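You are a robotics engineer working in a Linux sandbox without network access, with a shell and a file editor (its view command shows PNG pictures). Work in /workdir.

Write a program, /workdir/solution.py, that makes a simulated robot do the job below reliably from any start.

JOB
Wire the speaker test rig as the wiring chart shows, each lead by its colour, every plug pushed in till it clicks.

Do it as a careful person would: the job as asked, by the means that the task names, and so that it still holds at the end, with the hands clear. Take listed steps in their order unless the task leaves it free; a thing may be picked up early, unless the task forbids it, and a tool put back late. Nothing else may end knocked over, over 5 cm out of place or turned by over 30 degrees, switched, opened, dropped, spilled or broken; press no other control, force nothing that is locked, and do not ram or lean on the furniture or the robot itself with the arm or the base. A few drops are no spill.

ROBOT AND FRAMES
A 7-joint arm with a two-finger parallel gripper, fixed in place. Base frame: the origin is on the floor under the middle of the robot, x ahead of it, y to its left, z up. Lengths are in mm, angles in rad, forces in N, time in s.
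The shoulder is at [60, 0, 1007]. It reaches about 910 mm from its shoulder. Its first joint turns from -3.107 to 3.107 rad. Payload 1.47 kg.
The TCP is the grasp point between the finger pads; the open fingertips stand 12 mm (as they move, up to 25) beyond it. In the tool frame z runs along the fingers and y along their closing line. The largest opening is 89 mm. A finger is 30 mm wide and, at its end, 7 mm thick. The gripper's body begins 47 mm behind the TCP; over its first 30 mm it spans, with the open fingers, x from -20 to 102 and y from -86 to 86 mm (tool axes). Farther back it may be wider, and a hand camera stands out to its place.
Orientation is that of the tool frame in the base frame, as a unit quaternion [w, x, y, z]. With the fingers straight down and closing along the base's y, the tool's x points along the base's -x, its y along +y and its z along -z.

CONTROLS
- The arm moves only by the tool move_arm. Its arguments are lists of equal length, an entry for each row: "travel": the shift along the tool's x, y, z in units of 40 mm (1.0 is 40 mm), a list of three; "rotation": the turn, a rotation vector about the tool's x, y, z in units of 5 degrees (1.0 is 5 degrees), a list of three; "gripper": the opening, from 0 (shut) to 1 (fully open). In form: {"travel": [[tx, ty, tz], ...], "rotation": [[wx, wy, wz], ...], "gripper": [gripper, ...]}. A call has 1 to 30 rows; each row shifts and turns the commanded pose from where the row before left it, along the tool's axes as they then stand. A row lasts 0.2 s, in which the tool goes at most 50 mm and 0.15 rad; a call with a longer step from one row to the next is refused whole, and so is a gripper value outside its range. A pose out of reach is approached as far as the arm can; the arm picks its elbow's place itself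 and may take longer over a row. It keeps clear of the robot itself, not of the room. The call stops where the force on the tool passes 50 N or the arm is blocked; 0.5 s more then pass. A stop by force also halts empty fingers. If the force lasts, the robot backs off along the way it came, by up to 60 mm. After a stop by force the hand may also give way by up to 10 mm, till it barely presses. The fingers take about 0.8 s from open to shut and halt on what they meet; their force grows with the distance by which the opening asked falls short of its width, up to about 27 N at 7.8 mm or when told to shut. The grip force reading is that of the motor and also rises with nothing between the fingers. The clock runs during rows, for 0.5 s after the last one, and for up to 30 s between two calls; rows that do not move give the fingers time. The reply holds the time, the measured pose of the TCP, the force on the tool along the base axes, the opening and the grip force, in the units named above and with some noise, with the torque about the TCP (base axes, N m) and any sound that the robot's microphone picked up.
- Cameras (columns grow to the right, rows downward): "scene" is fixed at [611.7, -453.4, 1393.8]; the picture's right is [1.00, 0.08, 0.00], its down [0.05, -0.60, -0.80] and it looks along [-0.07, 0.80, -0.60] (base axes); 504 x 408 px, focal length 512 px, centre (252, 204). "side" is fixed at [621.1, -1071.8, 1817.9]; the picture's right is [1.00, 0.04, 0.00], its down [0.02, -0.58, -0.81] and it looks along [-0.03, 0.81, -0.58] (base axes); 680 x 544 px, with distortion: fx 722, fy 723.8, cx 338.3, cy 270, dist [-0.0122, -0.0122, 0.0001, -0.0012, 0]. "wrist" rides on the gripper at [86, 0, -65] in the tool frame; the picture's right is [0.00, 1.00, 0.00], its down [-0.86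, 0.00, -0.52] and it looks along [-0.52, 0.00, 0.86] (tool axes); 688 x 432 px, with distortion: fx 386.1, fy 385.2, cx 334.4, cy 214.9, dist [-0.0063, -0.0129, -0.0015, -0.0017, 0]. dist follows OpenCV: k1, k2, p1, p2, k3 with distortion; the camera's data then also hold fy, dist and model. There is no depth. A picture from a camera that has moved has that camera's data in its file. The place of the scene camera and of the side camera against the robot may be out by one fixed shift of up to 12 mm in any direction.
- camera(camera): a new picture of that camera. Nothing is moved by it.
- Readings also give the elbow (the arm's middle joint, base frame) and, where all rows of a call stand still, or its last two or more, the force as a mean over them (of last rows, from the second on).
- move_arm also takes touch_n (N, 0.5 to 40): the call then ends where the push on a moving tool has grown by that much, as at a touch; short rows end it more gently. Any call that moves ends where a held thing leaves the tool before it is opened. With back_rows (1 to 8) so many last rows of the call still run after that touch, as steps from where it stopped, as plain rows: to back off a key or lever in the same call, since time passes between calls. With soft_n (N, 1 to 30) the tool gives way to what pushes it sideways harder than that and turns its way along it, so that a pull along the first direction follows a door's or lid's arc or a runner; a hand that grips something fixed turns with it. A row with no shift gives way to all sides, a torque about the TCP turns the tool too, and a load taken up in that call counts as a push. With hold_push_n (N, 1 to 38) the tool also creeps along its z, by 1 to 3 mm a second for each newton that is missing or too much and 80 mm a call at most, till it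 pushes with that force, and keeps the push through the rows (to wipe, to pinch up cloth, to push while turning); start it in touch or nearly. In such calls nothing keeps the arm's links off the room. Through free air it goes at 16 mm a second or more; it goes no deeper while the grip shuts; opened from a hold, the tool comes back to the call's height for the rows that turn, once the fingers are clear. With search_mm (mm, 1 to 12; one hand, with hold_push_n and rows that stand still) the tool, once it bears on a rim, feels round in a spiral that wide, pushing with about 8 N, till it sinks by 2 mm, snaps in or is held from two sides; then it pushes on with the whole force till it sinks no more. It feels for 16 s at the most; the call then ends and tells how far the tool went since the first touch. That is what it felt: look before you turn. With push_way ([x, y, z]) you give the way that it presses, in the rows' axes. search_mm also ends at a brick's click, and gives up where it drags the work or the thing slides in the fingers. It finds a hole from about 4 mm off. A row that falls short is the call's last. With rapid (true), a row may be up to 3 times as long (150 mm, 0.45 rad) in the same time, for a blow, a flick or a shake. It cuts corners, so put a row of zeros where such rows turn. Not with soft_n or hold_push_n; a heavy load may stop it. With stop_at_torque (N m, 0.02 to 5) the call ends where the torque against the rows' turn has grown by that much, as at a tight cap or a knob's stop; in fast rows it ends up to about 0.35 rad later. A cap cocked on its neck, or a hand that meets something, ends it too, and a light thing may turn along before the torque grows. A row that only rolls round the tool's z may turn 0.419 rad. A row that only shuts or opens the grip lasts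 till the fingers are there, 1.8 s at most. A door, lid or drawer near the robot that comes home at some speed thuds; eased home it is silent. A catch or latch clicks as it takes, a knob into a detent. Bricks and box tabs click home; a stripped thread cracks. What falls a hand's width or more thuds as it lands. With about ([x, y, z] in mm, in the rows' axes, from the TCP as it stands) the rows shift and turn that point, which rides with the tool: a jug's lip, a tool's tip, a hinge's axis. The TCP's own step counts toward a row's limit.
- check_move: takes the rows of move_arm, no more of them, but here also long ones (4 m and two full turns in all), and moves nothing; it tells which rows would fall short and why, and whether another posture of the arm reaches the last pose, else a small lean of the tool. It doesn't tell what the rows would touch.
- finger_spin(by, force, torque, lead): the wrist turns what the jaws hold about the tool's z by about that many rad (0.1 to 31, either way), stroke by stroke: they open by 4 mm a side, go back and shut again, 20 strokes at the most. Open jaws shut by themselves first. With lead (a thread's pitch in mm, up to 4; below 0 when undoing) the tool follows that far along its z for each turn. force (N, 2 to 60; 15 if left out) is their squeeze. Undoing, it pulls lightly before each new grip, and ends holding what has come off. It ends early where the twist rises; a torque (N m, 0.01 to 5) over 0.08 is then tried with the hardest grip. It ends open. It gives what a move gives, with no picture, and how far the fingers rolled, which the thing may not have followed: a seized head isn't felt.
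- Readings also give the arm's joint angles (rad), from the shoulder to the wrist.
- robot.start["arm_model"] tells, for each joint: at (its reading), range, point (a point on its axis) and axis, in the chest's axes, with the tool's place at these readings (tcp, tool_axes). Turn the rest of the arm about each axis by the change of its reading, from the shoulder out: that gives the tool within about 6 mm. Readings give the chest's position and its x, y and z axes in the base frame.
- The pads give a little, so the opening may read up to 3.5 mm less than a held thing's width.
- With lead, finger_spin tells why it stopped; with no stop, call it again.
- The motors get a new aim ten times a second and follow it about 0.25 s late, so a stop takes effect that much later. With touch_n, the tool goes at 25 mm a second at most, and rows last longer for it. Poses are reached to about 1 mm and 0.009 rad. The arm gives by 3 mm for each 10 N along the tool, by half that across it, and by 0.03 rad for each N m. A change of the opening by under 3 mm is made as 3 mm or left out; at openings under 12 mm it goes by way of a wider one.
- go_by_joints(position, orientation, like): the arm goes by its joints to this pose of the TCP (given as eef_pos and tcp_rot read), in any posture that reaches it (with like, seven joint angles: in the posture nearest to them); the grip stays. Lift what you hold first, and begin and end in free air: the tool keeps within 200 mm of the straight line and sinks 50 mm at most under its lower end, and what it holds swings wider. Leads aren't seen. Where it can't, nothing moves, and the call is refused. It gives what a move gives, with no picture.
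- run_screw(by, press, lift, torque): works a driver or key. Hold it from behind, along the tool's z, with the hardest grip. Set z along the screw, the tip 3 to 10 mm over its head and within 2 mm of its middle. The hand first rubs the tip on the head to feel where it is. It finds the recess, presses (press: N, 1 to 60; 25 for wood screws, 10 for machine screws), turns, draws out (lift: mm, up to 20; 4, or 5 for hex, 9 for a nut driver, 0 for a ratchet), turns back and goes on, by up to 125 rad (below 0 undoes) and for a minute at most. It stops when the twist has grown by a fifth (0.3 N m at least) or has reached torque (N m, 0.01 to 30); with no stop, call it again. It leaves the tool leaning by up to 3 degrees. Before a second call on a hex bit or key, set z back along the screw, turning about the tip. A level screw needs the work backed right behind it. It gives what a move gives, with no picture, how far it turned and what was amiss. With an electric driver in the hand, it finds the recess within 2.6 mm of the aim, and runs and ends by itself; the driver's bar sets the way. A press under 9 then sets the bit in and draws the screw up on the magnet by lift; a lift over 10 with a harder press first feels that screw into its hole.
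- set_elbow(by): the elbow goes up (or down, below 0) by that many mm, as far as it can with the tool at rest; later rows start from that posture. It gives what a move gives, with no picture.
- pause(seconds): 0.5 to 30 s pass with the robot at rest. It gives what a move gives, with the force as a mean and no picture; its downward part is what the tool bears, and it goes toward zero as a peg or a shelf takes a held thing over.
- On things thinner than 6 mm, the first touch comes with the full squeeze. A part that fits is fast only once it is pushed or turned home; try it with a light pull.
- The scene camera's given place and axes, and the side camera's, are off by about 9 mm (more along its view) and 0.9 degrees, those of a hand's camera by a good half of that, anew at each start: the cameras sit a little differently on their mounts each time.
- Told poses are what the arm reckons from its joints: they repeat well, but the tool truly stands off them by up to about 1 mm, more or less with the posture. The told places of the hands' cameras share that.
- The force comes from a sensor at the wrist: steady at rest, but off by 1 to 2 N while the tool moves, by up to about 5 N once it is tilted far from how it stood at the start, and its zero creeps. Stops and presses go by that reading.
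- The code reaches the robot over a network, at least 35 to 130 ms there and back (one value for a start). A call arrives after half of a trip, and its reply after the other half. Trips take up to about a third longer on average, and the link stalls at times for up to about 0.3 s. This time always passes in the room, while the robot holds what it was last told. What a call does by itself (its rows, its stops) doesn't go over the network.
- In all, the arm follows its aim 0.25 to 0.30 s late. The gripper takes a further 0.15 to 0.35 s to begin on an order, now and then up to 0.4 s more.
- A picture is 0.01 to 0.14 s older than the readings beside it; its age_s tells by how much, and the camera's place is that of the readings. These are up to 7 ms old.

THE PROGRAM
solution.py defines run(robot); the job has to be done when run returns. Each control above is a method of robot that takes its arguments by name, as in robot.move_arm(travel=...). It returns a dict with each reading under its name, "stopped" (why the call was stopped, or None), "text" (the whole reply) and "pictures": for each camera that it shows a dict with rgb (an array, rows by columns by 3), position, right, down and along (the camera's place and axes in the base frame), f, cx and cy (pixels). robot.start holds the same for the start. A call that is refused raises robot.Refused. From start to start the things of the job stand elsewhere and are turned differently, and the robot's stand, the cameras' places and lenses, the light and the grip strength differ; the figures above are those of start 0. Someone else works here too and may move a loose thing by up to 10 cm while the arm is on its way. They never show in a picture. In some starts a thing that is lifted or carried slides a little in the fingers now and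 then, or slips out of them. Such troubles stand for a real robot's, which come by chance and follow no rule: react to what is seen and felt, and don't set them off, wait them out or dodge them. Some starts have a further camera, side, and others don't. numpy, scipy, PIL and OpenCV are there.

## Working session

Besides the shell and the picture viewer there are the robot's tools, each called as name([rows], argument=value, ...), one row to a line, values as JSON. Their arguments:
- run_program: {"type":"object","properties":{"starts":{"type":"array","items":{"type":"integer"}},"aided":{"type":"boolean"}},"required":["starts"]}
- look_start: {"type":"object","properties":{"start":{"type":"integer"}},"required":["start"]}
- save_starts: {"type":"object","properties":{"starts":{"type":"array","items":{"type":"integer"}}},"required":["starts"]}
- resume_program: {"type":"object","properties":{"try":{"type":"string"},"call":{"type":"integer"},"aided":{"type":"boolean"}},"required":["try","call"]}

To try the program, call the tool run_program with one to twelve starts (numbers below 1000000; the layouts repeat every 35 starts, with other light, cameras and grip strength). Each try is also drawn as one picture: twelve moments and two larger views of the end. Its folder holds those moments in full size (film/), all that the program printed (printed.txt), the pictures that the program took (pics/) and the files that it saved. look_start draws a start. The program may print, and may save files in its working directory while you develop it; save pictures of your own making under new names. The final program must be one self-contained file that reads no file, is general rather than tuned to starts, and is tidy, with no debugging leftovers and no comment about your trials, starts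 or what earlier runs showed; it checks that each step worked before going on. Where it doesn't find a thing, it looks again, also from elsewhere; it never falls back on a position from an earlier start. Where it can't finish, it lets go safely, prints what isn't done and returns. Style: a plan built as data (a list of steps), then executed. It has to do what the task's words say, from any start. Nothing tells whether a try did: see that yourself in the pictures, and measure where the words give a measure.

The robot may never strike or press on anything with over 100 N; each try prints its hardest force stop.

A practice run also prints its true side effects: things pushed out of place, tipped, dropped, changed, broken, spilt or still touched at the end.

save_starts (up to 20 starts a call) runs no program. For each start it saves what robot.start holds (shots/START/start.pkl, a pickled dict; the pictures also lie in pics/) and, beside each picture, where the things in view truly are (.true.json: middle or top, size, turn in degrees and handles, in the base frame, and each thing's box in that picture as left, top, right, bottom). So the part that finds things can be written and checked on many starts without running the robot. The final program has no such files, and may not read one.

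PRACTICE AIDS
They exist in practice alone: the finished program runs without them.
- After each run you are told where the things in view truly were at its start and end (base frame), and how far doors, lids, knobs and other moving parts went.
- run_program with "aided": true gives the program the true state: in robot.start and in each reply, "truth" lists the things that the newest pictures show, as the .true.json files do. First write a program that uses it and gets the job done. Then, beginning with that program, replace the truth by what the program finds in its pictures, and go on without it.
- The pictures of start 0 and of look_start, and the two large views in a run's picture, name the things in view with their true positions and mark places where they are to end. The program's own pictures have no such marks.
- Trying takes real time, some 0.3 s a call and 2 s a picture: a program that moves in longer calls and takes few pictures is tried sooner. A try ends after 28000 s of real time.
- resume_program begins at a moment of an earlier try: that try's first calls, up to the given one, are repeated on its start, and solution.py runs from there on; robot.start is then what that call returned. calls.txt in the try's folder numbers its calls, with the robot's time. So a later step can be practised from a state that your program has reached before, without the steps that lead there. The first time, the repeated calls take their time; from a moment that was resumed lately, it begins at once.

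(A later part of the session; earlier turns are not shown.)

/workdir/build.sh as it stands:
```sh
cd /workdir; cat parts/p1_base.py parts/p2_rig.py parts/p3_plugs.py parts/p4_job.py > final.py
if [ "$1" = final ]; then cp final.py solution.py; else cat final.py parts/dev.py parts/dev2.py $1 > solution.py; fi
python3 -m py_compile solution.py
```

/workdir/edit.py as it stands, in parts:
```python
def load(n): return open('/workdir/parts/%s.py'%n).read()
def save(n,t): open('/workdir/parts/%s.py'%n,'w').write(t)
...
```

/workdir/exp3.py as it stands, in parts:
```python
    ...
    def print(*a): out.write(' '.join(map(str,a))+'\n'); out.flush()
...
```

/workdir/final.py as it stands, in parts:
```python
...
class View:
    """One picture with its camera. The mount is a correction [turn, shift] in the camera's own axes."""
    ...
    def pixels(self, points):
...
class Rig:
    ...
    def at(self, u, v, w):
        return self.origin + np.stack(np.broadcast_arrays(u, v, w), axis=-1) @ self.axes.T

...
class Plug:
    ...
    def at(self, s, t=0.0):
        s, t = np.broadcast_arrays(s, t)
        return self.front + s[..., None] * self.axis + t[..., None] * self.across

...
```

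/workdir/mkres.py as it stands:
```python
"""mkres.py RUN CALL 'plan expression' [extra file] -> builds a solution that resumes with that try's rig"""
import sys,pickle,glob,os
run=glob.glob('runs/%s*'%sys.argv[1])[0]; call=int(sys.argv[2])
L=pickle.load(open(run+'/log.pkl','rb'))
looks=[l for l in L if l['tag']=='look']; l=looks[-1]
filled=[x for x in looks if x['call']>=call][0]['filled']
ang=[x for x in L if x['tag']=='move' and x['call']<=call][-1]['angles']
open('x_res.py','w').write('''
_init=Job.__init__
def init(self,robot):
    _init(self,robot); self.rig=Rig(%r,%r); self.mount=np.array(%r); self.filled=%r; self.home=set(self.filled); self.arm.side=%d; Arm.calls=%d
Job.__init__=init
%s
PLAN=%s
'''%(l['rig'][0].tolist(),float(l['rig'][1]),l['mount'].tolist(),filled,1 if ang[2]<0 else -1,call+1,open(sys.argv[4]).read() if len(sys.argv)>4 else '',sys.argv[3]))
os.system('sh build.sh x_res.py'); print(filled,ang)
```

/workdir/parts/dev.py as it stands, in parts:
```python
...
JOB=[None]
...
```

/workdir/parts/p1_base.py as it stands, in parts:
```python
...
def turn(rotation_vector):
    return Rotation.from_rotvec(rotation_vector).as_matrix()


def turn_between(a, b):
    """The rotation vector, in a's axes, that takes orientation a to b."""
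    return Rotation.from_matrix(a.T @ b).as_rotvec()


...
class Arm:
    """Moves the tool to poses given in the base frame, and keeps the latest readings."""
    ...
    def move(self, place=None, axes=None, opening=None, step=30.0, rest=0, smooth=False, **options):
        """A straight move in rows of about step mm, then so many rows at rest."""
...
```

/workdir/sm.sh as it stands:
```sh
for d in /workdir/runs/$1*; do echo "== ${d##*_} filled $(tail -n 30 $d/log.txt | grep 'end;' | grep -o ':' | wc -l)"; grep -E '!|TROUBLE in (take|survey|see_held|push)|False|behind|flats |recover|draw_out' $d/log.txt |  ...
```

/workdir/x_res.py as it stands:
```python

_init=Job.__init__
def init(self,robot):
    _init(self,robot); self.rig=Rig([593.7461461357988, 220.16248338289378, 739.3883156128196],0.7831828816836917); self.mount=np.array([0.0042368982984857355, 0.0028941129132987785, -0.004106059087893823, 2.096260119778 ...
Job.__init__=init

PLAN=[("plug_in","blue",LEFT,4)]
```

run_program(starts=[1067,1068,1069,1063,1065,1073,1074,1075,1076,1077,1078,1079])

```text
start 1067: the program ran to its end; ended at 241 s after 173 calls; force stops 0; side effects: none; picture: runs/022_start1067/film.png
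truly, at the start (base frame, mm): white lead middle [523.0, 5.0, 746.0]; white plug middle [539.0, 99.0, 747.0], turned -27.0 degrees; white plug middle [588.0, 74.0, 747.0], turned -25.0 degrees; yellow lead middle [354.0, 213.0, 743.0]; yellow plug middle [419.0, 283.0, 747.0], turned -59.0 degrees; yellow plug middle [446.0, 237.0, 747.0], turned -59.0 degrees; blue lead middle [573.0, -50.0, 744.0]; blue plug middle [617.0, 33.0, 747.0], turned -46.0 degrees; blue plug middle [656.0, -5.0, 747.0], turned -43.0 degrees; red lead middle [433.0, 135.0, 743.0]; red plug middle [490.0, 210.0, 747.0], turned -54.0 degrees; red plug middle [522.0, 166.0, 747.0], turned -54.0 degrees
truly, at the end (base frame, mm): white lead middle [296.0, 281.0, 745.0]; white plug middle [263.0, 386.0, 747.0], turned 4.0 degrees; white plug middle [362.0, 350.0, 748.0], turned -24.0 degrees; yellow lead middle [356.0, 210.0, 743.0]; yellow plug middle [418.0, 283.0, 747.0], turned -56.0 degrees; yellow plug middle [447.0, 236.0, 747.0], turned -58.0 degrees; blue lead middle [547.0, 148.0, 779.0]; blue plug middle [511.0, 147.0, 755.0], turned -86.0 degrees; blue plug middle [591.0, 216.0, 774.0], turned 135.0 degrees; red lead middle [434.0, 136.0, 743.0]; red plug middle [491.0, 210.0, 747.0], turned -54.0 degrees; red plug middle [524.0, 171.0, 747.0], turned -53.0 degrees; wiring chart middle [727.0, 429.0, 873.0], turned -58.0 degrees; duster middle [406.0, 561.0, 759.0], its own corners [[500.0, 599.0, 741.0], [440.0, 499.0, 741.0], [331.0, 573.0, 748.0], [411.0, 636.0, 751.0]], 18% lying open
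the blue plug is out of reach
the blue plug is out of reach
the blue plug is out of reach
the blue plug is out of reach
the blue plug is out of reach

start 1068: the program ran to its end; ended at 634 s after 412 calls; force stops 0; side effects: none; picture: runs/022_start1068/film.png
truly, at the start (base frame, mm): white lead middle [485.0, 80.0, 743.0]; white plug middle [523.0, 167.0, 747.0], turned -40.0 degrees; white plug middle [564.0, 132.0, 747.0], turned -40.0 degrees; yellow lead middle [356.0, 274.0, 743.0]; yellow plug middle [399.0, 359.0, 747.0], turned -44.0 degrees; yellow plug middle [438.0, 322.0, 747.0], turned -44.0 degrees; blue lead middle [590.0, 12.0, 743.0]; blue plug middle [618.0, 103.0, 747.0], turned -34.0 degrees; blue plug middle [663.0, 73.0, 747.0], turned -34.0 degrees; red lead middle [431.0, 143.0, 743.0]; red plug middle [456.0, 234.0, 747.0], turned -32.0 degrees; red plug middle [502.0, 206.0, 747.0], turned -32.0 degrees
truly, at the end (base frame, mm): white lead middle [370.0, 313.0, 757.0]; white plug middle [406.0, 401.0, 774.0], turned -45.0 degrees; white plug middle [456.0, 351.0, 774.0], turned -45.0 degrees; yellow lead middle [446.0, 237.0, 757.0]; yellow plug middle [486.0, 321.0, 774.0], turned -45.0 degrees; yellow plug middle [526.0, 280.0, 774.0], turned -45.0 degrees; blue lead middle [532.0, 154.0, 756.0]; blue plug middle [556.0, 252.0, 774.0], turned -45.0 degrees; blue plug middle [629.0, 177.0, 774.0], turned -45.0 degrees; red lead middle [580.0, 110.0, 760.0]; red plug middle [584.0, 222.0, 774.0], turned -45.0 degrees; red plug middle [694.0, 112.0, 774.0], turned -45.0 degrees

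start 1069: the program ran to its end; ended at 607 s after 394 calls; force stops 0; side effects: none; picture: runs/022_start1069/film.png
truly, at the start (base frame, mm): white lead middle [538.0, 132.0, 743.0]; white plug middle [599.0, 205.0, 747.0], turned -56.0 degrees; white plug middle [629.0, 160.0, 747.0], turned -56.0 degrees; yellow lead middle [397.0, 348.0, 743.0]; yellow plug middle [449.0, 428.0, 747.0], turned -49.0 degrees; yellow plug middle [484.0, 387.0, 747.0], turned -49.0 degrees; blue lead middle [689.0, 49.0, 743.0]; blue plug middle [693.0, 144.0, 747.0], turned -18.0 degrees; blue plug middle [744.0, 127.0, 747.0], turned -18.0 degrees; red lead middle [460.0, 237.0, 743.0]; red plug middle [527.0, 304.0, 747.0], turned -62.0 degrees; red plug middle [553.0, 257.0, 747.0], turned -62.0 degrees; duster middle [442.0, 667.0, 759.0], its own corners [[535.0, 705.0, 741.0], [476.0, 605.0, 741.0], [366.0, 679.0, 748.0], [447.0, 743.0, 751.0]], 18% lying open
truly, at the end (base frame, mm): white lead middle [441.0, 383.0, 757.0]; white plug middle [476.0, 471.0, 774.0], turned -45.0 degrees; white plug middle [527.0, 422.0, 774.0], turned -45.0 degrees; yellow lead middle [515.0, 308.0, 757.0]; yellow plug middle [557.0, 392.0, 774.0], turned -45.0 degrees; yellow plug middle [597.0, 350.0, 774.0], turned -45.0 degrees; blue lead middle [602.0, 225.0, 756.0]; blue plug middle [626.0, 322.0, 774.0], turned -45.0 degrees; blue plug middle [700.0, 248.0, 774.0], turned -45.0 degrees; red lead middle [652.0, 181.0, 761.0]; red plug middle [656.0, 293.0, 774.0], turned -45.0 degrees; red plug middle [765.0, 183.0, 774.0], turned -45.0 degrees

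start 1063: the program ran to its end; ended at 625 s after 402 calls; force stops 0; side effects: none; picture: runs/022_start1063/film.png
truly, at the start (base frame, mm): white lead middle [551.0, 33.0, 746.0]; white plug middle [608.0, 104.0, 747.0], turned -53.0 degrees; white plug middle [636.0, 76.0, 747.0], turned -49.0 degrees; yellow lead middle [406.0, 170.0, 743.0]; yellow plug middle [420.0, 264.0, 747.0], turned -25.0 degrees; yellow plug middle [469.0, 241.0, 747.0], turned -25.0 degrees; blue lead middle [634.0, -87.0, 743.0]; blue plug middle [656.0, 5.0, 747.0], turned -30.0 degrees; blue plug middle [703.0, -22.0, 747.0], turned -30.0 degrees; red lead middle [488.0, 68.0, 744.0]; red plug middle [523.0, 159.0, 747.0], turned -37.0 degrees; red plug middle [563.0, 122.0, 747.0], turned -36.0 degrees
truly, at the end (base frame, mm): white lead middle [441.0, 243.0, 757.0]; white plug middle [476.0, 330.0, 774.0], turned -45.0 degrees; white plug middle [527.0, 280.0, 774.0], turned -45.0 degrees; yellow lead middle [516.0, 166.0, 757.0]; yellow plug middle [556.0, 250.0, 774.0], turned -45.0 degrees; yellow plug middle [597.0, 209.0, 774.0], turned -45.0 degrees; blue lead middle [603.0, 83.0, 756.0]; blue plug middle [627.0, 181.0, 774.0], turned -45.0 degrees; blue plug middle [700.0, 107.0, 774.0], turned -45.0 degrees; red lead middle [651.0, 40.0, 760.0]; red plug middle [655.0, 151.0, 774.0], turned -45.0 degrees; red plug middle [765.0, 42.0, 774.0], turned -45.0 degrees

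start 1065: the program ran to its end; ended at 654 s after 427 calls; force stops 1, the hardest at 50 N; side effects: none; picture: runs/022_start1065/film.png
truly, at the start (base frame, mm): white lead middle [437.0, 109.0, 743.0]; white plug middle [488.0, 189.0, 747.0], turned -49.0 degrees; white plug middle [523.0, 148.0, 747.0], turned -49.0 degrees; yellow lead middle [342.0, 270.0, 743.0]; yellow plug middle [360.0, 362.0, 747.0], turned -28.0 degrees; yellow plug middle [408.0, 339.0, 747.0], turned -27.0 degrees; blue lead middle [470.0, 23.0, 743.0]; blue plug middle [533.0, 93.0, 747.0], turned -58.0 degrees; blue plug middle [561.0, 48.0, 747.0], turned -58.0 degrees; red lead middle [396.0, 210.0, 743.0]; red plug middle [452.0, 287.0, 747.0], turned -51.0 degrees; red plug middle [473.0, 254.0, 747.0], turned -44.0 degrees
truly, at the end (base frame, mm): white lead middle [335.0, 349.0, 757.0]; white plug middle [371.0, 436.0, 774.0], turned -45.0 degrees; white plug middle [421.0, 386.0, 774.0], turned -45.0 degrees; yellow lead middle [408.0, 273.0, 758.0]; yellow plug middle [451.0, 357.0, 774.0], turned -45.0 degrees; yellow plug middle [491.0, 316.0, 774.0], turned -45.0 degrees; blue lead middle [496.0, 190.0, 756.0]; blue plug middle [520.0, 286.0, 774.0], turned -45.0 degrees; blue plug middle [594.0, 213.0, 774.0], turned -45.0 degrees; red lead middle [544.0, 146.0, 761.0]; red plug middle [549.0, 258.0, 774.0], turned -45.0 degrees; red plug middle [659.0, 147.0, 774.0], turned -45.0 degrees; wiring chart middle [656.0, 488.0, 873.0], turned -50.0 degrees

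start 1073: the program ran to its end; ended at 582 s after 389 calls; force stops 0; side effects: none; picture: runs/022_start1073/film.png
truly, at the start (base frame, mm): white lead middle [585.0, 158.0, 743.0]; white plug middle [614.0, 248.0, 747.0], turned -35.0 degrees; white plug middle [659.0, 217.0, 747.0], turned -34.0 degrees; yellow lead middle [425.0, 270.0, 743.0]; yellow plug middle [436.0, 364.0, 747.0], turned -23.0 degrees; yellow plug middle [484.0, 344.0, 747.0], turned -24.0 degrees; blue lead middle [626.0, 74.0, 743.0]; blue plug middle [671.0, 157.0, 747.0], turned -45.0 degrees; blue plug middle [709.0, 119.0, 747.0], turned -45.0 degrees; red lead middle [501.0, 198.0, 743.0]; red plug middle [525.0, 284.0, 747.0], turned -33.0 degrees; red plug middle [565.0, 269.0, 747.0], turned -28.0 degrees; duster middle [442.0, 667.0, 759.0], its own corners [[535.0, 705.0, 741.0], [476.0, 605.0, 741.0], [366.0, 679.0, 748.0], [447.0, 743.0, 751.0]], 18% lying open
truly, at the end (base frame, mm): white lead middle [441.0, 384.0, 757.0]; white plug middle [477.0, 472.0, 774.0], turned -45.0 degrees; white plug middle [527.0, 422.0, 774.0], turned -45.0 degrees; yellow lead middle [515.0, 308.0, 757.0]; yellow plug middle [556.0, 391.0, 774.0], turned -45.0 degrees; yellow plug middle [597.0, 351.0, 774.0], turned -45.0 degrees; blue lead middle [602.0, 225.0, 757.0]; blue plug middle [627.0, 322.0, 774.0], turned -45.0 degrees; blue plug middle [700.0, 248.0, 774.0], turned -45.0 degrees; red lead middle [652.0, 181.0, 761.0]; red plug middle [656.0, 293.0, 774.0], turned -45.0 degrees; red plug middle [765.0, 183.0, 774.0], turned -45.0 degrees

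start 1074: the program ran to its end; ended at 599 s after 391 calls; force stops 0; side effects: none; picture: runs/022_start1074/film.png
truly, at the start (base frame, mm): white lead middle [543.0, 88.0, 743.0]; white plug middle [590.0, 171.0, 747.0], turned -46.0 degrees; white plug middle [628.0, 132.0, 747.0], turned -46.0 degrees; yellow lead middle [401.0, 182.0, 743.0]; yellow plug middle [423.0, 274.0, 747.0], turned -30.0 degrees; yellow plug middle [470.0, 247.0, 747.0], turned -30.0 degrees; blue lead middle [602.0, -18.0, 743.0]; blue plug middle [663.0, 54.0, 747.0], turned -57.0 degrees; blue plug middle [693.0, 9.0, 747.0], turned -57.0 degrees; red lead middle [508.0, 187.0, 743.0]; red plug middle [556.0, 269.0, 747.0], turned -47.0 degrees; red plug middle [593.0, 229.0, 747.0], turned -47.0 degrees
truly, at the end (base frame, mm): white lead middle [441.0, 313.0, 757.0]; white plug middle [476.0, 401.0, 774.0], turned -45.0 degrees; white plug middle [527.0, 351.0, 774.0], turned -45.0 degrees; yellow lead middle [516.0, 238.0, 758.0]; yellow plug middle [557.0, 321.0, 774.0], turned -45.0 degrees; yellow plug middle [597.0, 281.0, 774.0], turned -45.0 degrees; blue lead middle [602.0, 154.0, 756.0]; blue plug middle [626.0, 251.0, 774.0], turned -45.0 degrees; blue plug middle [700.0, 178.0, 774.0], turned -45.0 degrees; red lead middle [651.0, 111.0, 761.0]; red plug middle [656.0, 223.0, 774.0], turned -45.0 degrees; red plug middle [765.0, 113.0, 774.0], turned -45.0 degrees

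start 1075: the program ran to its end; ended at 587 s after 379 calls; force stops 0; side effects: none; picture: runs/022_start1075/film.png
truly, at the start (base frame, mm): white lead middle [605.0, 71.0, 743.0]; white plug middle [657.0, 151.0, 747.0], turned -49.0 degrees; white plug middle [692.0, 109.0, 747.0], turned -49.0 degrees; yellow lead middle [445.0, 241.0, 743.0]; yellow plug middle [465.0, 334.0, 747.0], turned -29.0 degrees; yellow plug middle [512.0, 309.0, 747.0], turned -29.0 degrees; blue lead middle [635.0, -69.0, 743.0]; blue plug middle [683.0, 12.0, 747.0], turned -47.0 degrees; blue plug middle [720.0, -27.0, 747.0], turned -47.0 degrees; red lead middle [536.0, 115.0, 743.0]; red plug middle [580.0, 199.0, 747.0], turned -44.0 degrees; red plug middle [619.0, 161.0, 747.0], turned -44.0 degrees; duster middle [477.0, 561.0, 759.0], its own corners [[571.0, 599.0, 741.0], [511.0, 499.0, 741.0], [402.0, 573.0, 748.0], [482.0, 636.0, 751.0]], 18% lying open
truly, at the end (base frame, mm): white lead middle [477.0, 278.0, 757.0]; white plug middle [512.0, 366.0, 774.0], turned -45.0 degrees; white plug middle [562.0, 315.0, 774.0], turned -45.0 degrees; yellow lead middle [551.0, 202.0, 757.0]; yellow plug middle [592.0, 286.0, 774.0], turned -45.0 degrees; yellow plug middle [633.0, 245.0, 774.0], turned -45.0 degrees; blue lead middle [637.0, 118.0, 757.0]; blue plug middle [661.0, 216.0, 774.0], turned -45.0 degrees; blue plug middle [736.0, 142.0, 774.0], turned -45.0 degrees; red lead middle [687.0, 75.0, 761.0]; red plug middle [691.0, 187.0, 774.0], turned -45.0 degrees; red plug middle [801.0, 77.0, 774.0], turned -45.0 degrees; wiring chart middle [850.0, 456.0, 873.0], turned -41.0 degrees

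start 1076: the program ran to its end; ended at 759 s after 492 calls; force stops 0; side effects: none; picture: runs/022_start1076/film.png
truly, at the start (base frame, mm): white lead middle [535.0, 119.0, 745.0]; white plug middle [575.0, 205.0, 747.0], turned -42.0 degrees; white plug middle [616.0, 168.0, 747.0], turned -42.0 degrees; yellow lead middle [331.0, 270.0, 743.0]; yellow plug middle [395.0, 340.0, 747.0], turned -59.0 degrees; yellow plug middle [423.0, 293.0, 747.0], turned -59.0 degrees; blue lead middle [553.0, 51.0, 744.0]; blue plug middle [632.0, 105.0, 747.0], turned -72.0 degrees; blue plug middle [648.0, 51.0, 747.0], turned -73.0 degrees; red lead middle [487.0, 189.0, 743.0]; red plug middle [505.0, 282.0, 747.0], turned -27.0 degrees; red plug middle [553.0, 257.0, 747.0], turned -28.0 degrees
truly, at the end (base frame, mm): white lead middle [407.0, 348.0, 757.0]; white plug middle [441.0, 436.0, 774.0], turned -45.0 degrees; white plug middle [491.0, 386.0, 774.0], turned -45.0 degrees; yellow lead middle [480.0, 273.0, 758.0]; yellow plug middle [521.0, 356.0, 774.0], turned -45.0 degrees; yellow plug middle [562.0, 316.0, 774.0], turned -45.0 degrees; blue lead middle [588.0, 206.0, 768.0]; blue plug middle [665.0, 213.0, 774.0], turned 135.0 degrees; blue plug middle [590.0, 286.0, 774.0], turned 135.0 degrees; red lead middle [617.0, 147.0, 757.0]; red plug middle [620.0, 258.0, 774.0], turned -45.0 degrees; red plug middle [730.0, 148.0, 774.0], turned -45.0 degrees; wiring chart middle [761.0, 441.0, 873.0], turned -44.0 degrees
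the blue plug is out of reach
the blue plug is out of reach
the blue plug is out of reach

start 1077: the program ran to its end; ended at 826 s after 527 calls; force stops 0; side effects: none; picture: runs/022_start1077/film.png
truly, at the start (base frame, mm): white lead middle [519.0, -73.0, 743.0]; white plug middle [570.0, 7.0, 747.0], turned -49.0 degrees; white plug middle [605.0, -33.0, 747.0], turned -49.0 degrees; yellow lead middle [428.0, 116.0, 745.0]; yellow plug middle [453.0, 209.0, 747.0], turned -29.0 degrees; yellow plug middle [499.0, 178.0, 747.0], turned -32.0 degrees; blue lead middle [612.0, -83.0, 743.0]; blue plug middle [693.0, -27.0, 747.0], turned -80.0 degrees; blue plug middle [703.0, -81.0, 747.0], turned -80.0 degrees; red lead middle [469.0, 57.0, 744.0]; red plug middle [527.0, 127.0, 747.0], turned -60.0 degrees; red plug middle [565.0, 83.0, 747.0], turned -59.0 degrees
truly, at the end (base frame, mm): white lead middle [443.0, 170.0, 757.0]; white plug middle [476.0, 259.0, 774.0], turned -45.0 degrees; white plug middle [527.0, 209.0, 774.0], turned -45.0 degrees; yellow lead middle [515.0, 98.0, 758.0]; yellow plug middle [557.0, 180.0, 774.0], turned -45.0 degrees; yellow plug middle [597.0, 139.0, 774.0], turned -45.0 degrees; blue lead middle [598.0, 17.0, 758.0]; blue plug middle [700.0, 36.0, 774.0], turned 135.0 degrees; blue plug middle [626.0, 110.0, 774.0], turned 135.0 degrees; red lead middle [650.0, -31.0, 763.0]; red plug middle [655.0, 80.0, 774.0], turned -45.0 degrees; red plug middle [765.0, -29.0, 774.0], turned -45.0 degrees; wiring chart middle [878.0, 333.0, 873.0], turned -37.0 degrees
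something lies across the blue plug
the yellow plug is askew in the fingers

start 1078: the program ran to its end; ended at 665 s after 435 calls; force stops 0; side effects: none; picture: runs/022_start1078/film.png
truly, at the start (base frame, mm): white lead middle [452.0, 144.0, 743.0]; white plug middle [521.0, 209.0, 747.0], turned -63.0 degrees; white plug middle [545.0, 161.0, 747.0], turned -63.0 degrees; yellow lead middle [332.0, 256.0, 744.0]; yellow plug middle [323.0, 350.0, 747.0], turned -11.0 degrees; yellow plug middle [376.0, 341.0, 747.0], turned -11.0 degrees; blue lead middle [564.0, 25.0, 743.0]; blue plug middle [598.0, 114.0, 747.0], turned -37.0 degrees; blue plug middle [641.0, 81.0, 747.0], turned -37.0 degrees; red lead middle [353.0, 236.0, 744.0]; red plug middle [421.0, 304.0, 747.0], turned -61.0 degrees; red plug middle [445.0, 256.0, 747.0], turned -61.0 degrees
truly, at the end (base frame, mm): white lead middle [335.0, 349.0, 757.0]; white plug middle [370.0, 436.0, 774.0], turned -45.0 degrees; white plug middle [420.0, 386.0, 774.0], turned -45.0 degrees; yellow lead middle [411.0, 273.0, 758.0]; yellow plug middle [451.0, 357.0, 774.0], turned -45.0 degrees; yellow plug middle [491.0, 316.0, 774.0], turned -45.0 degrees; blue lead middle [496.0, 189.0, 756.0]; blue plug middle [519.0, 286.0, 774.0], turned -45.0 degrees; blue plug middle [594.0, 213.0, 774.0], turned -45.0 degrees; red lead middle [545.0, 146.0, 761.0]; red plug middle [549.0, 258.0, 774.0], turned -45.0 degrees; red plug middle [659.0, 148.0, 774.0], turned -45.0 degrees; wiring chart middle [697.0, 456.0, 873.0], turned -47.0 degrees

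start 1079: the program ran to its end; ended at 561 s after 359 calls; force stops 0; side effects: none; picture: runs/022_start1079/film.png
truly, at the start (base frame, mm): white lead middle [603.0, 82.0, 743.0]; white plug middle [645.0, 167.0, 747.0], turned -43.0 degrees; white plug middle [685.0, 130.0, 747.0], turned -43.0 degrees; yellow lead middle [503.0, 256.0, 743.0]; yellow plug middle [478.0, 342.0, 747.0], turned -4.0 degrees; yellow plug middle [544.0, 351.0, 747.0], turned -12.0 degrees; blue lead middle [673.0, 16.0, 743.0]; blue plug middle [715.0, 101.0, 747.0], turned -43.0 degrees; blue plug middle [754.0, 64.0, 747.0], turned -43.0 degrees; red lead middle [514.0, 242.0, 745.0]; red plug middle [587.0, 304.0, 747.0], turned -65.0 degrees; red plug middle [606.0, 257.0, 747.0], turned -64.0 degrees
truly, at the end (base frame, mm): white lead middle [476.0, 349.0, 757.0]; white plug middle [512.0, 436.0, 774.0], turned -45.0 degrees; white plug middle [562.0, 386.0, 774.0], turned -45.0 degrees; yellow lead middle [550.0, 273.0, 759.0]; yellow plug middle [592.0, 357.0, 774.0], turned -45.0 degrees; yellow plug middle [633.0, 316.0, 774.0], turned -45.0 degrees; blue lead middle [638.0, 189.0, 756.0]; blue plug middle [661.0, 286.0, 774.0], turned -45.0 degrees; blue plug middle [736.0, 213.0, 774.0], turned -45.0 degrees; red lead middle [686.0, 146.0, 761.0]; red plug middle [691.0, 258.0, 774.0], turned -45.0 degrees; red plug middle [800.0, 148.0, 774.0], turned -45.0 degrees; wiring chart middle [758.0, 494.0, 873.0], turned -43.0 degrees
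```

```bash
cd /workdir && sh sm.sh 022 130 16; for s in 1067 1076 1077; do echo $s; grep -E '^(park|plug_in)|found' runs/022_start$s/log.txt | cut -c1-90 | head -24; done
```

```text
== start1063 filled 8
== start1065 filled 8
  pushed False [-141.6  -25.5   51.8] gave [-0.7 -0.4] [13, 13, 15, 20, 23, 25, 27, 30, 33, 26]
push_from_behind call 365 t 573.5
   ! push_home call 376 [-141.2  -52.5   49.8] stopped in row 3: the force on the tool passed its limit at   snap
== start1067 filled 1
  ! combed [ 174.  -115.3   30.4] [-0.1 -0.1 -0.2]
draw_out call 120 t 178.7
recover call 127 t 188.0
draw_out call 131 t 191.5
recover call 138 t 200.8
draw_out call 142 t 204.6
recover call 149 t 214.1
draw_out call 153 t 217.6
recover call 160 t 226.8
draw_out call 164 t 230.2
recover call 171 t 239.4
== start1068 filled 8
   ! hop refused [383.9 292.8 911. ] [ 2.1  1.2 -1.8  2.2  1.2  1.6  2.7]
  pushed False [-139.7  -24.7   52.7] gave [ 0.4 -0.9] [16, 15, 15, 15, 19, 22, 24, 29, 32, 23]
push_from_behind call 348 t 551.6
== start1069 filled 8
  pushed False [195.6 -23.5  55.7] gave [ 0.4 -0.5] [10, 14, 19, 22, 22, 25, 22, 19, 20, 16]
push_from_behind call 208 t 327.0
== start1073 filled 8
  pushed False [196.3 -23.3  55.6] gave [ 0.1 -0.4] [9, 16, 20, 22, 23, 17, 16, 17, 19, 15]
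push_from_behind call 206 t 312.7
== start1074 filled 8
== start1075 filled 8
== start1076 filled 8
   ! hop refused [421.2 302.9 891.6] [ 2.   0.1 -1.3  2.4  0.3  0.4  3. ]
  ! combed [ 181.9 -128.    29.2] [ 0.   0.1 -0.1]
draw_out call 132 t 204.8
   ! draw_out call 142 [   1.3 -131.5   33.1] stopped in row 2: the force on the tool changed by as much a  
recover call 144 t 226.9
draw_out call 151 t 234.1
recover call 163 t 253.7
draw_out call 170 t 261.0
   ! draw_out call 187 [  19.7 -135.7   36.8]  row 11 (row 11: joint 7 at its end (1 is at the shoulder); short by 1.0 mm and 0.05
recover call 190 t 291.9
== start1077 filled 8
   ! go call 49 [-260.9  -67.1  233.5]   thud
  TROUBLE in take something lies across the blue plug
draw_out call 111 t 156.9
   ! draw_out call 129 [-289.9 -142.1   31.8] stopped in row 2: the force on the tool changed by as much a  
recover call 131 t 191.6
  TROUBLE in see_held the yellow plug is askew in the fingers
recover call 316 t 500.8
  pushed False [-40.4 -25.3  50.1] gave [-0.3  0.1] [14, 17, 19, 22, 23, 26, 28, 29, 31, 27]
push_from_behind call 373 t 590.5
== start1078 filled 8
  pushed False [103.3 -22.7  55.3] gave [ 0.1 -2.1] [7, 6, 9, 14, 20, 22, 23, 15, 15, 12]
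push_from_behind call 143 t 218.4
   ! enter call 277 [-40.4 -49.4  55.6] stopped in row 18: the force on the tool changed by as much   
== start1079 filled 8
   ! enter call 116 [104.5 -46.2  56.3] stopped in row 20: the force on the tool changed by as much   
1067
park white -1 -240 -200 call 32 t 33.6
  found (45,-120,7 h18 p0)1.00 (97,-103,7 h19 p0)1.00 | true
park red 0 -65 10 call 60 t 85.0
  found (-66,-76,7 h-9 p0)1.00 (-13,-84,7 h-9 p0)1.00 | true
plug_in blue 0 4 -30 call 64 t 89.2
  found (202,-120,7 h-95 p0)0.95 (188,-80,7 h-45 p0)0.98 | true
plug_in blue -1 6 call 117 t 175.5
  found (-9,-113,7 h177 p0)0.83 | true
plug_in blue -1 6 call 129 t 189.9
  found (-8,-113,7 h177 p0)0.80 | true
plug_in blue -1 6 call 140 t 202.9
  found (-8,-113,7 h177 p0)0.82 | true
plug_in blue -1 6 call 151 t 216.0
  found (-8,-112,7 h175 p0)0.88 | true
plug_in blue -1 6 call 162 t 228.7
  found (-8,-112,7 h174 p0)0.87 | true
1076
park white -1 -240 -200 call 40 t 47.9
  found (46,-69,7 h3 p0)1.00 (101,-66,7 h3 p0)1.00 | true
park red 0 -65 10 call 66 t 100.6
  found (-58,-65,7 h18 p0)0.99 (-7,-48,7 h17 p0)0.95 | true
plug_in blue 0 4 -30 call 70 t 104.6
  found (208,-137,7 h-108 p0)0.84 (203,-96,7 h-60 p0)0.97 | true
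plug_in blue -1 6 call 129 t 202.2
  found (-65,-73,7 h107 p0)0.98 | true
plug_in blue -1 6 call 146 t 229.0
  found (-36,-152,7 h142 p0)0.85 | true
plug_in blue -1 6 call 165 t 255.8
  found (-17,-150,7 h148 p0)0.93 | true
plug_in blue -1 6 call 192 t 294.0
  found (29,-169,7 h-173 p0)0.81 | true
plug_in red 0 5 70 call 230 t 351.1
  found (-114,-52,7 h22 p0)0.98 (-2,-47,7 h-4 p0)0.96 | true
plug_in red -1 7 call 277 t 433.0
  found (175,-83,7 h-51 p0)1.00 | true
plug_in yellow -1 3 -10 call 307 t 477.2
  found (-174,-101,7 h-15 p0)1.00 (-121,-117,7 h-17 p0)1.00 | true
plug_in yellow 0 2 call 354 t 559.6
  found (-133,-71,7 h35 p0)1.00 | true
plug_in white -1 1 -110 call 396 t 622.8
  found (-345,-101,7 h42 p0)1.00 (-247,-65,7 h15 p0)0.97 | true
1077
park white -1 -240 -200 call 29 t 33.1
  found (33,-112,7 h-4 p0)0.99 (86,-116,7 h-4 p0)0.99 | true
park red 0 -65 10 call 56 t 82.7
  found (-81,-59,7 h-15 p0)1.00 (-24,-63,7 h-14 p0)1.00 | true
plug_in blue 0 4 -30 call 61 t 88.5
  found (-260,-56,7 h-48 p0)0.97 | true
plug_in blue 0 4 -30 call 133 t 193.6
  found (-289,-94,7 h-2 p0)1.00 (-256,-78,7 h5 p0)0.92 | true
plug_in blue -1 6 call 172 t 268.2
  found (93,-119,7 h-56 p0)1.00 | true
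plug_in red 0 5 70 call 215 t 334.6
  found (-82,-58,7 h-14 p0)1.00 (-24,-62,7 h-14 p0)1.00 | true
plug_in red -1 7 call 258 t 408.9
  found (166,-85,7 h-51 p0)1.00 | true
plug_in yellow -1 3 -10 call 288 t 454.0
  found (-179,-59,7 h45 p0)0.98 (-140,-24,7 h44 p0)0.95 | true
plug_in yellow -1 3 -10 call 320 t 507.4
  found (-123,-72,7 h20 p0)1.00 (-37,-68,7 h23 p0)1.00 | true
plug_in yellow 0 2 call 386 t 612.4
  found (-136,-45,7 h23 p0)1.00 | true
plug_in white -1 1 -110 call 416 t 657.8
  found (-317,-148,7 h71 p0)0.93 (-287,-77,7 h64 p0)1.00 | true
plug_in white 0 0 call 465 t 740.4
  found (-228,-59,7 h32 p0)1.00 | true
```

```bash
cd /workdir && cat > x_snap.py <<'E'
import PIL.Image
SN=[0]
def snap(job,tag=''):
    p=job.robot.camera(camera='scene')['pictures']['scene']; Arm.calls+=1
    v=View(p); c=v.pixels(job.rig.at(np.array([-380,280.]),np.array([-150,-150.]),np.array([0,0.]))[:]).astype(int)
    im=np.ascontiguousarray(np.asarray(p['rgb'])); cv2.putText(im,'%d %s'%(Arm.calls-1,tag),(5,400),0,0.5,(0,255,0),1)
    PIL.Image.fromarray(im).save('snap_%03d.png'%SN[0]); SN[0]+=1
_glide=Arm.glide
def glide(self,place,axes):
    if SLOW and place[2]-self.place[2]>150:
        p0,a0=self.place,self.axes
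        for k in (1/3,2/3):
            snap(JOB[0],'lift'); self.move(p0+(place-p0)*k,a0@turn(turn_between(a0,axes)*k),step=12)
        snap(JOB[0],'lift')
    r=_glide(self,place,axes); snap(JOB[0],'glide'); return r
Arm.glide=glide
SLOW=True
E
cat > snaps.py <<'E'
import sys,glob,cv2,numpy as np
run=glob.glob('runs/%s*'%sys.argv[1])[0]; F=sorted(glob.glob(run+'/snap_*.png')); 
a,b=(int(x) for x in sys.argv[2:4]) if len(sys.argv)>3 else (0,99)
x0,y0=(int(x) for x in sys.argv[4:6]) if len(sys.argv)>5 else (0,0)
T=[cv2.imread(f)[y0:,x0:] for f in F[a:b]]; n=max(3,1560//T[0].shape[1])
while len(T)%n: T.append(T[0]*0)
cv2.imwrite('tmp/a.png',np.vstack([np.hstack(T[i:i+n]) for i in range(0,len(T),n)])); print(len(F))
E
python3 mkres.py 022_start1067 32 'PLAN[2:3]+PLAN[4:5]' x_snap.py
```

```text
{} [ 0.478 -0.023 -0.187  2.531  1.29   0.283  1.454]
```

resume_program(try="022_start1067", call=32)

```text
start 1067: the program ran to its end; ended at 199 s after 115 calls; force stops 0; side effects: none; picture: runs/023_start1067/film.png
truly, at the start (base frame, mm): white lead middle [523.0, 5.0, 746.0]; white plug middle [539.0, 99.0, 747.0], turned -27.0 degrees; white plug middle [588.0, 74.0, 747.0], turned -25.0 degrees; yellow lead middle [354.0, 213.0, 743.0]; yellow plug middle [419.0, 283.0, 747.0], turned -59.0 degrees; yellow plug middle [446.0, 237.0, 747.0], turned -59.0 degrees; blue lead middle [573.0, -50.0, 744.0]; blue plug middle [617.0, 33.0, 747.0], turned -46.0 degrees; blue plug middle [656.0, -5.0, 747.0], turned -43.0 degrees; red lead middle [433.0, 135.0, 743.0]; red plug middle [490.0, 210.0, 747.0], turned -54.0 degrees; red plug middle [522.0, 166.0, 747.0], turned -54.0 degrees
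truly, at the end (base frame, mm): white lead middle [298.0, 279.0, 745.0]; white plug middle [263.0, 384.0, 747.0], turned 5.0 degrees; white plug middle [361.0, 348.0, 748.0], turned -21.0 degrees; yellow lead middle [357.0, 207.0, 743.0]; yellow plug middle [417.0, 282.0, 747.0], turned -54.0 degrees; yellow plug middle [443.0, 240.0, 747.0], turned -51.0 degrees; blue lead middle [539.0, 150.0, 767.0]; blue plug middle [477.0, 202.0, 750.0], turned -115.0 degrees; blue plug middle [591.0, 216.0, 774.0], turned 135.0 degrees; red lead middle [423.0, 149.0, 743.0]; red plug middle [466.0, 243.0, 747.0], turned -43.0 degrees; red plug middle [523.0, 167.0, 747.0], turned -60.0 degrees; wiring chart middle [727.0, 429.0, 873.0], turned -58.0 degrees; duster middle [406.0, 561.0, 759.0], its own corners [[500.0, 599.0, 741.0], [440.0, 499.0, 741.0], [331.0, 573.0, 748.0], [411.0, 636.0, 751.0]], 18% lying open
```

```bash
cd /workdir && python3 snaps.py 023 0 18 120 0
```

```text
15
```

View /workdir/tmp/a.png

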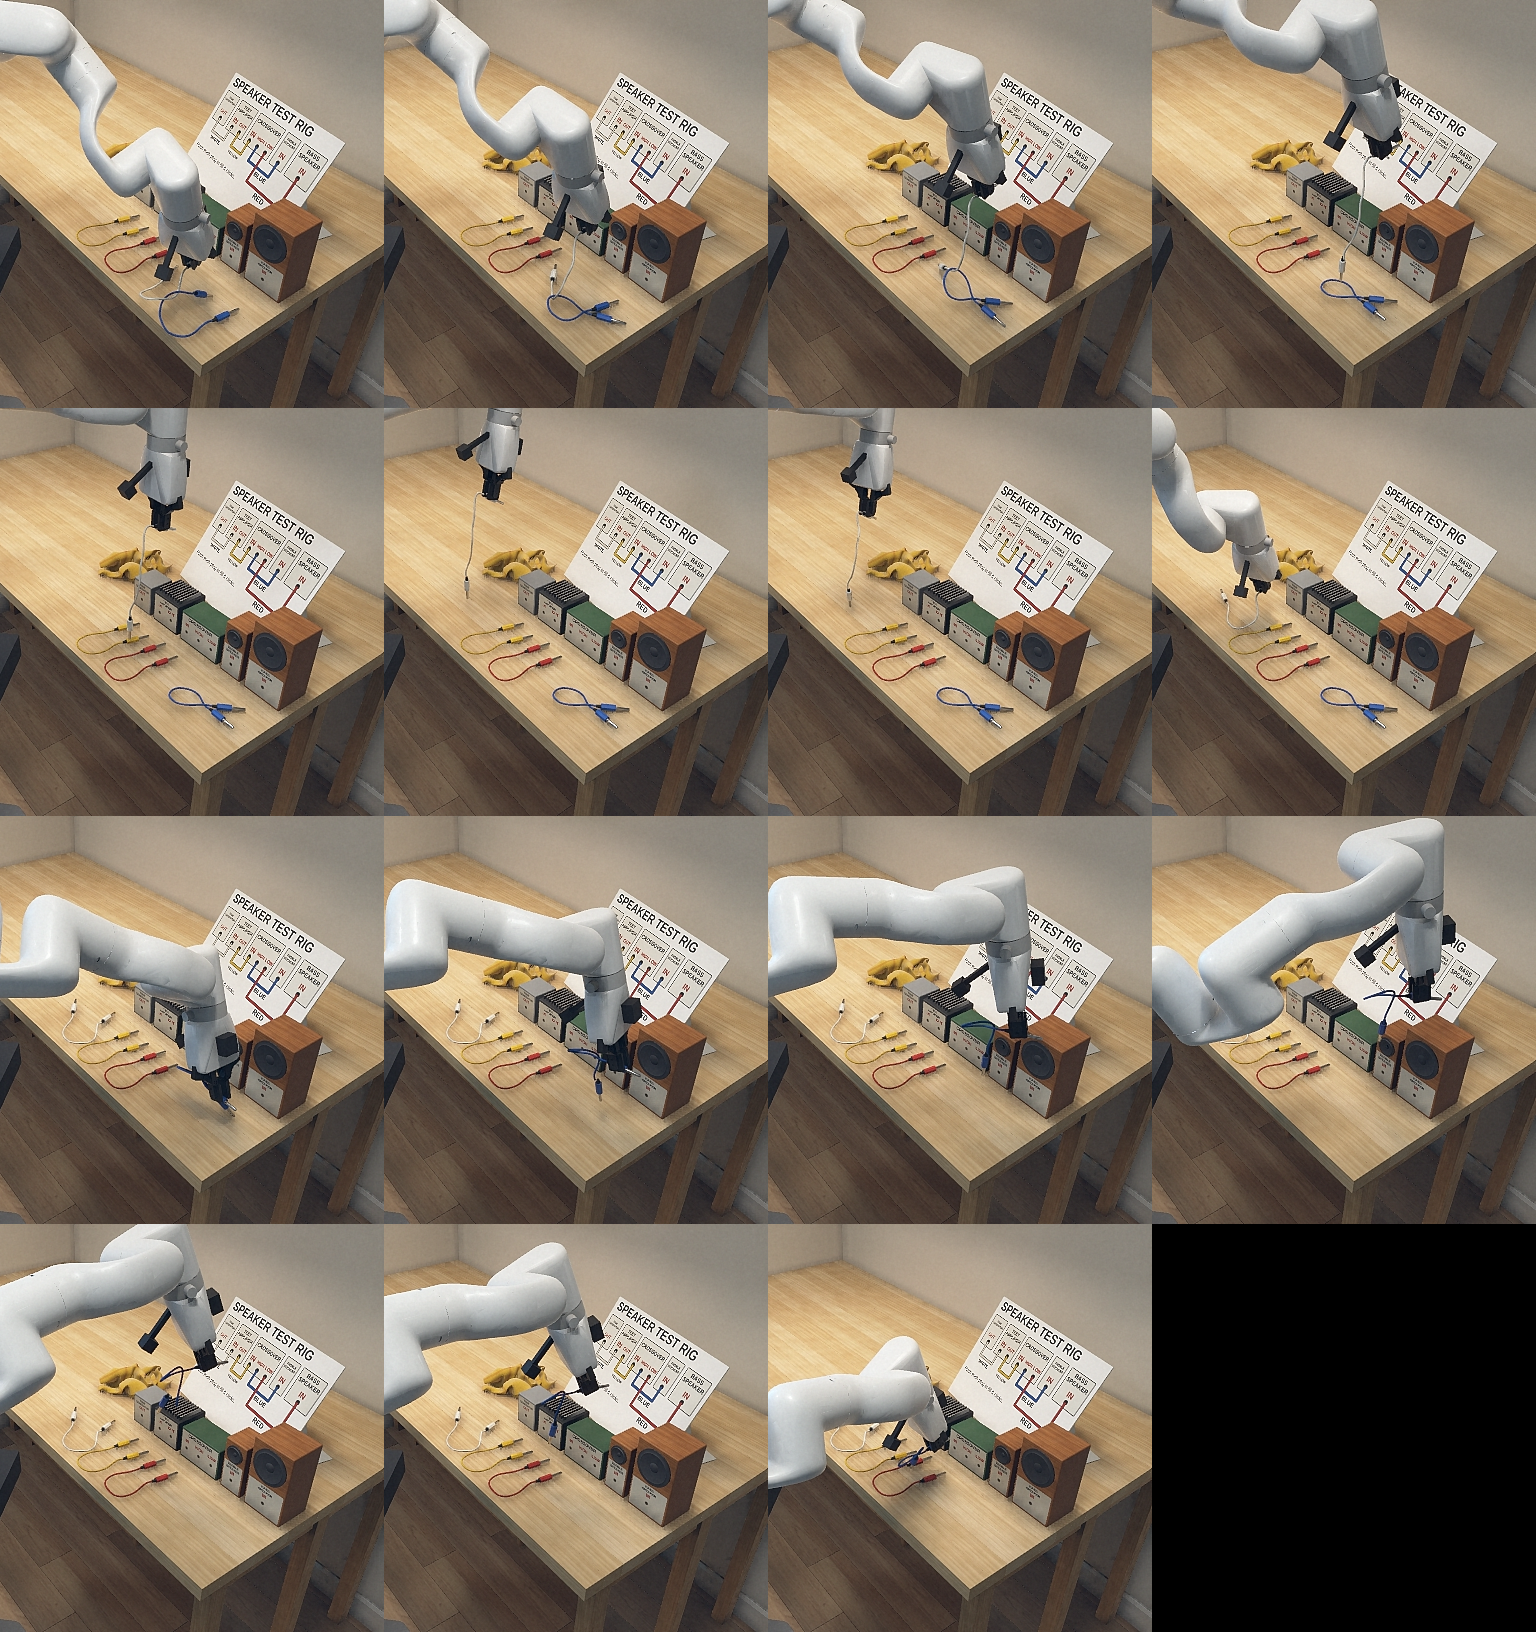

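```bash
cd /workdir && cat > mv.py <<'E'
import pickle,numpy as np,sys,glob
np.set_printoptions(suppress=True,precision=1,linewidth=220)
L=pickle.load(open(glob.glob('/workdir/runs/%s*'%sys.argv[1])[0]+'/log.pkl','rb'))
for l in L:
    if l['tag']=='move' and int(sys.argv[2])<=l['call']<=int(sys.argv[3]) and (len(sys.argv)>4 or l['who']!='go'): print(l['call'],l['who'],l['at'],l['force'],l['opening'],(l['stopped'] or '')[:18],l['heard'] or '')
E
python3 mv.py 022_start1076 133 144; python3 mv.py 022_start1076 152 161;  python3 mv.py 022_start1077 120 130; python3 mv.py 022_start1067 121 126; python3 mv.py 022_start1065 366 380
```

```text
135 draw_out [-50.2 -71.2  68.6] [-0.   0.6 -0.1] 38.8  
136 feel [-50.3 -72.1  34.7] [-0.6  0.3  0.3] 38.8  
137 feel [-51.6 -71.7  28.4] [-0.1 -0.3  0.7] 38.8 stopped in row 11: 
138 feel [-50.3 -71.6  29.6] [0.1 0.  0.5] 38.8  
139 draw_out [-50.4 -71.7  29.5] [0.1 0.1 0.3] 14.1  
140 draw_out [-50.4 -72.5  36.5] [0. 0. 0.] 13.7  
141 draw_out [   1.2 -131.8   36.3] [-0.2  0.2  0.1] 13.7  
142 draw_out [   1.3 -131.5   33.1] [-0.1  0.1  1.3] 13.7 stopped in row 2:  
143 let_go [   1.2 -131.5   33.2] [-0.1  0.3  0.7] 23.6  
144 let_go [   1.7 -131.9   62.2] [ 0.1 -0.1  0. ] 23.6  
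154 draw_out [ -28.1 -141.8   68.2] [0.4 0.5 0.5] 23.6  
155 feel [ -27.2 -140.7   34.5] [ 0.4  0.  -0.3] 23.6  
156 feel [ -28.2 -141.5   29.3] [ 0.1 -0.1  0.1] 23.6 stopped in row 9:  
157 feel [ -28.1 -141.4   29.4] [0.2 0.1 0.1] 23.6  
158 draw_out [ -28.1 -141.4   29.3] [-0.  -0.1  0.2] 14.1  
159 draw_out [ -28.3 -141.3   36.3] [ 0.1 -0.1  0. ] 14.1  
160 draw_out [   6.4 -132.5   36.3] [ 0.1  0.4 -0.1] 14.1  
161 draw_out [   6.2 -132.    31.5] [-0.6  1.3  2.5] 14.1  
120 rise [-279.8  -74.8  110.5] [0.3 0.4 0.1] 23.6  
122 draw_out [-294.  -88.   68.] [-0.1 -0.1  0.6] 23.6  
123 feel [-293.9  -88.3   33.4] [ 0.1 -0.1  0.9] 23.6  
124 feel [-294.1  -87.8   29. ] [ 0.5 -0.2  0.9] 23.6 stopped in row 9:  
125 feel [-294.1  -87.9   29. ] [0.6 0.1 1. ] 23.6  
126 draw_out [-294.7  -87.3   31.4] [-0.1 -0.7  3.3] 3.1  
127 draw_out [-293.9  -88.1   36.4] [ 0.6 -0.   0.4] 2.9  
128 draw_out [-289.9 -142.7   36. ] [ 0.1 -0.4 -0.5] 2.9  
129 draw_out [-289.9 -142.1   31.8] [ 0.5 -0.6  0.8] 3.1 stopped in row 2:  
130 let_go [-289.9 -142.1   31.7] [ 0.4 -0.5  0.3] 24.0  
122 draw_out [ -7.9 -98.8  68.9] [-0.4 -0.1  0. ] 23.8  
123 feel [ -7.9 -99.4  41.7] [-0.3 -0.1  0.7] 24.1 stopped in row 9:  
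124 feel [ -8.1 -99.4  41.7] [-0.2  0.1  0.5] 23.8  
125 let_go [ -8.1 -99.4  41.7] [-0.2  0.1  0.6] 23.8  
126 let_go [ -8.8 -99.3  72.5] [-0.1  0.1 -0.3] 23.8  
366 push_from_behind [-141.5  -25.6   51.9] [-1.2 -0.7 -0.6] 23.6  
367 push_from_behind [-139.5  -52.6   52.9] [-1.  -0.2 -0.6] 23.6  
368 push_from_behind [-140.  -65.   50.] [-0.7 -0.2 -0.4] 23.6  
369 push_from_behind [-140.  -65.   50.] [-0.9 -0.3 -0.4] 9.6  
370 push_home [-140.3  -60.4   50.3] [-0.8 -0.1 -0.5] 9.2  
371 push_home [-140.2  -57.5   49. ] [-1.2 -0.2 -0.5] 9.2  
372 push_home [-140.4  -55.    49. ] [-1.1 -4.2  0.6] 9.2  
373 push_home [-140.5  -54.6   49. ] [ -0.8 -10.2   1.9] 9.2  
374 push_home [-140.8  -54.4   49. ] [ -0.1 -16.7   4.5] 9.6  
375 push_home [-141.3  -54.1   48.9] [  0.6 -22.5   5.3] 9.6  
376 push_home [-141.2  -52.5   49.8] [-0.8 -2.2  0.1] 9.2 stopped in row 3:  snap
377 push_home [-141.2  -52.5   49.7] [-0.8 -2.2 -0.4] 9.2  
378 let_go [-141.4  -52.    49.6] [-0.7 -1.4 -0.3] 24.4  
379 let_go [-140.7  -52.    78.9] [-0.8  0.1 -0.5] 24.4  
380 rise [-140.7  -52.2  110.8] [-0.7 -0.1 -0.3] 24.4  
```

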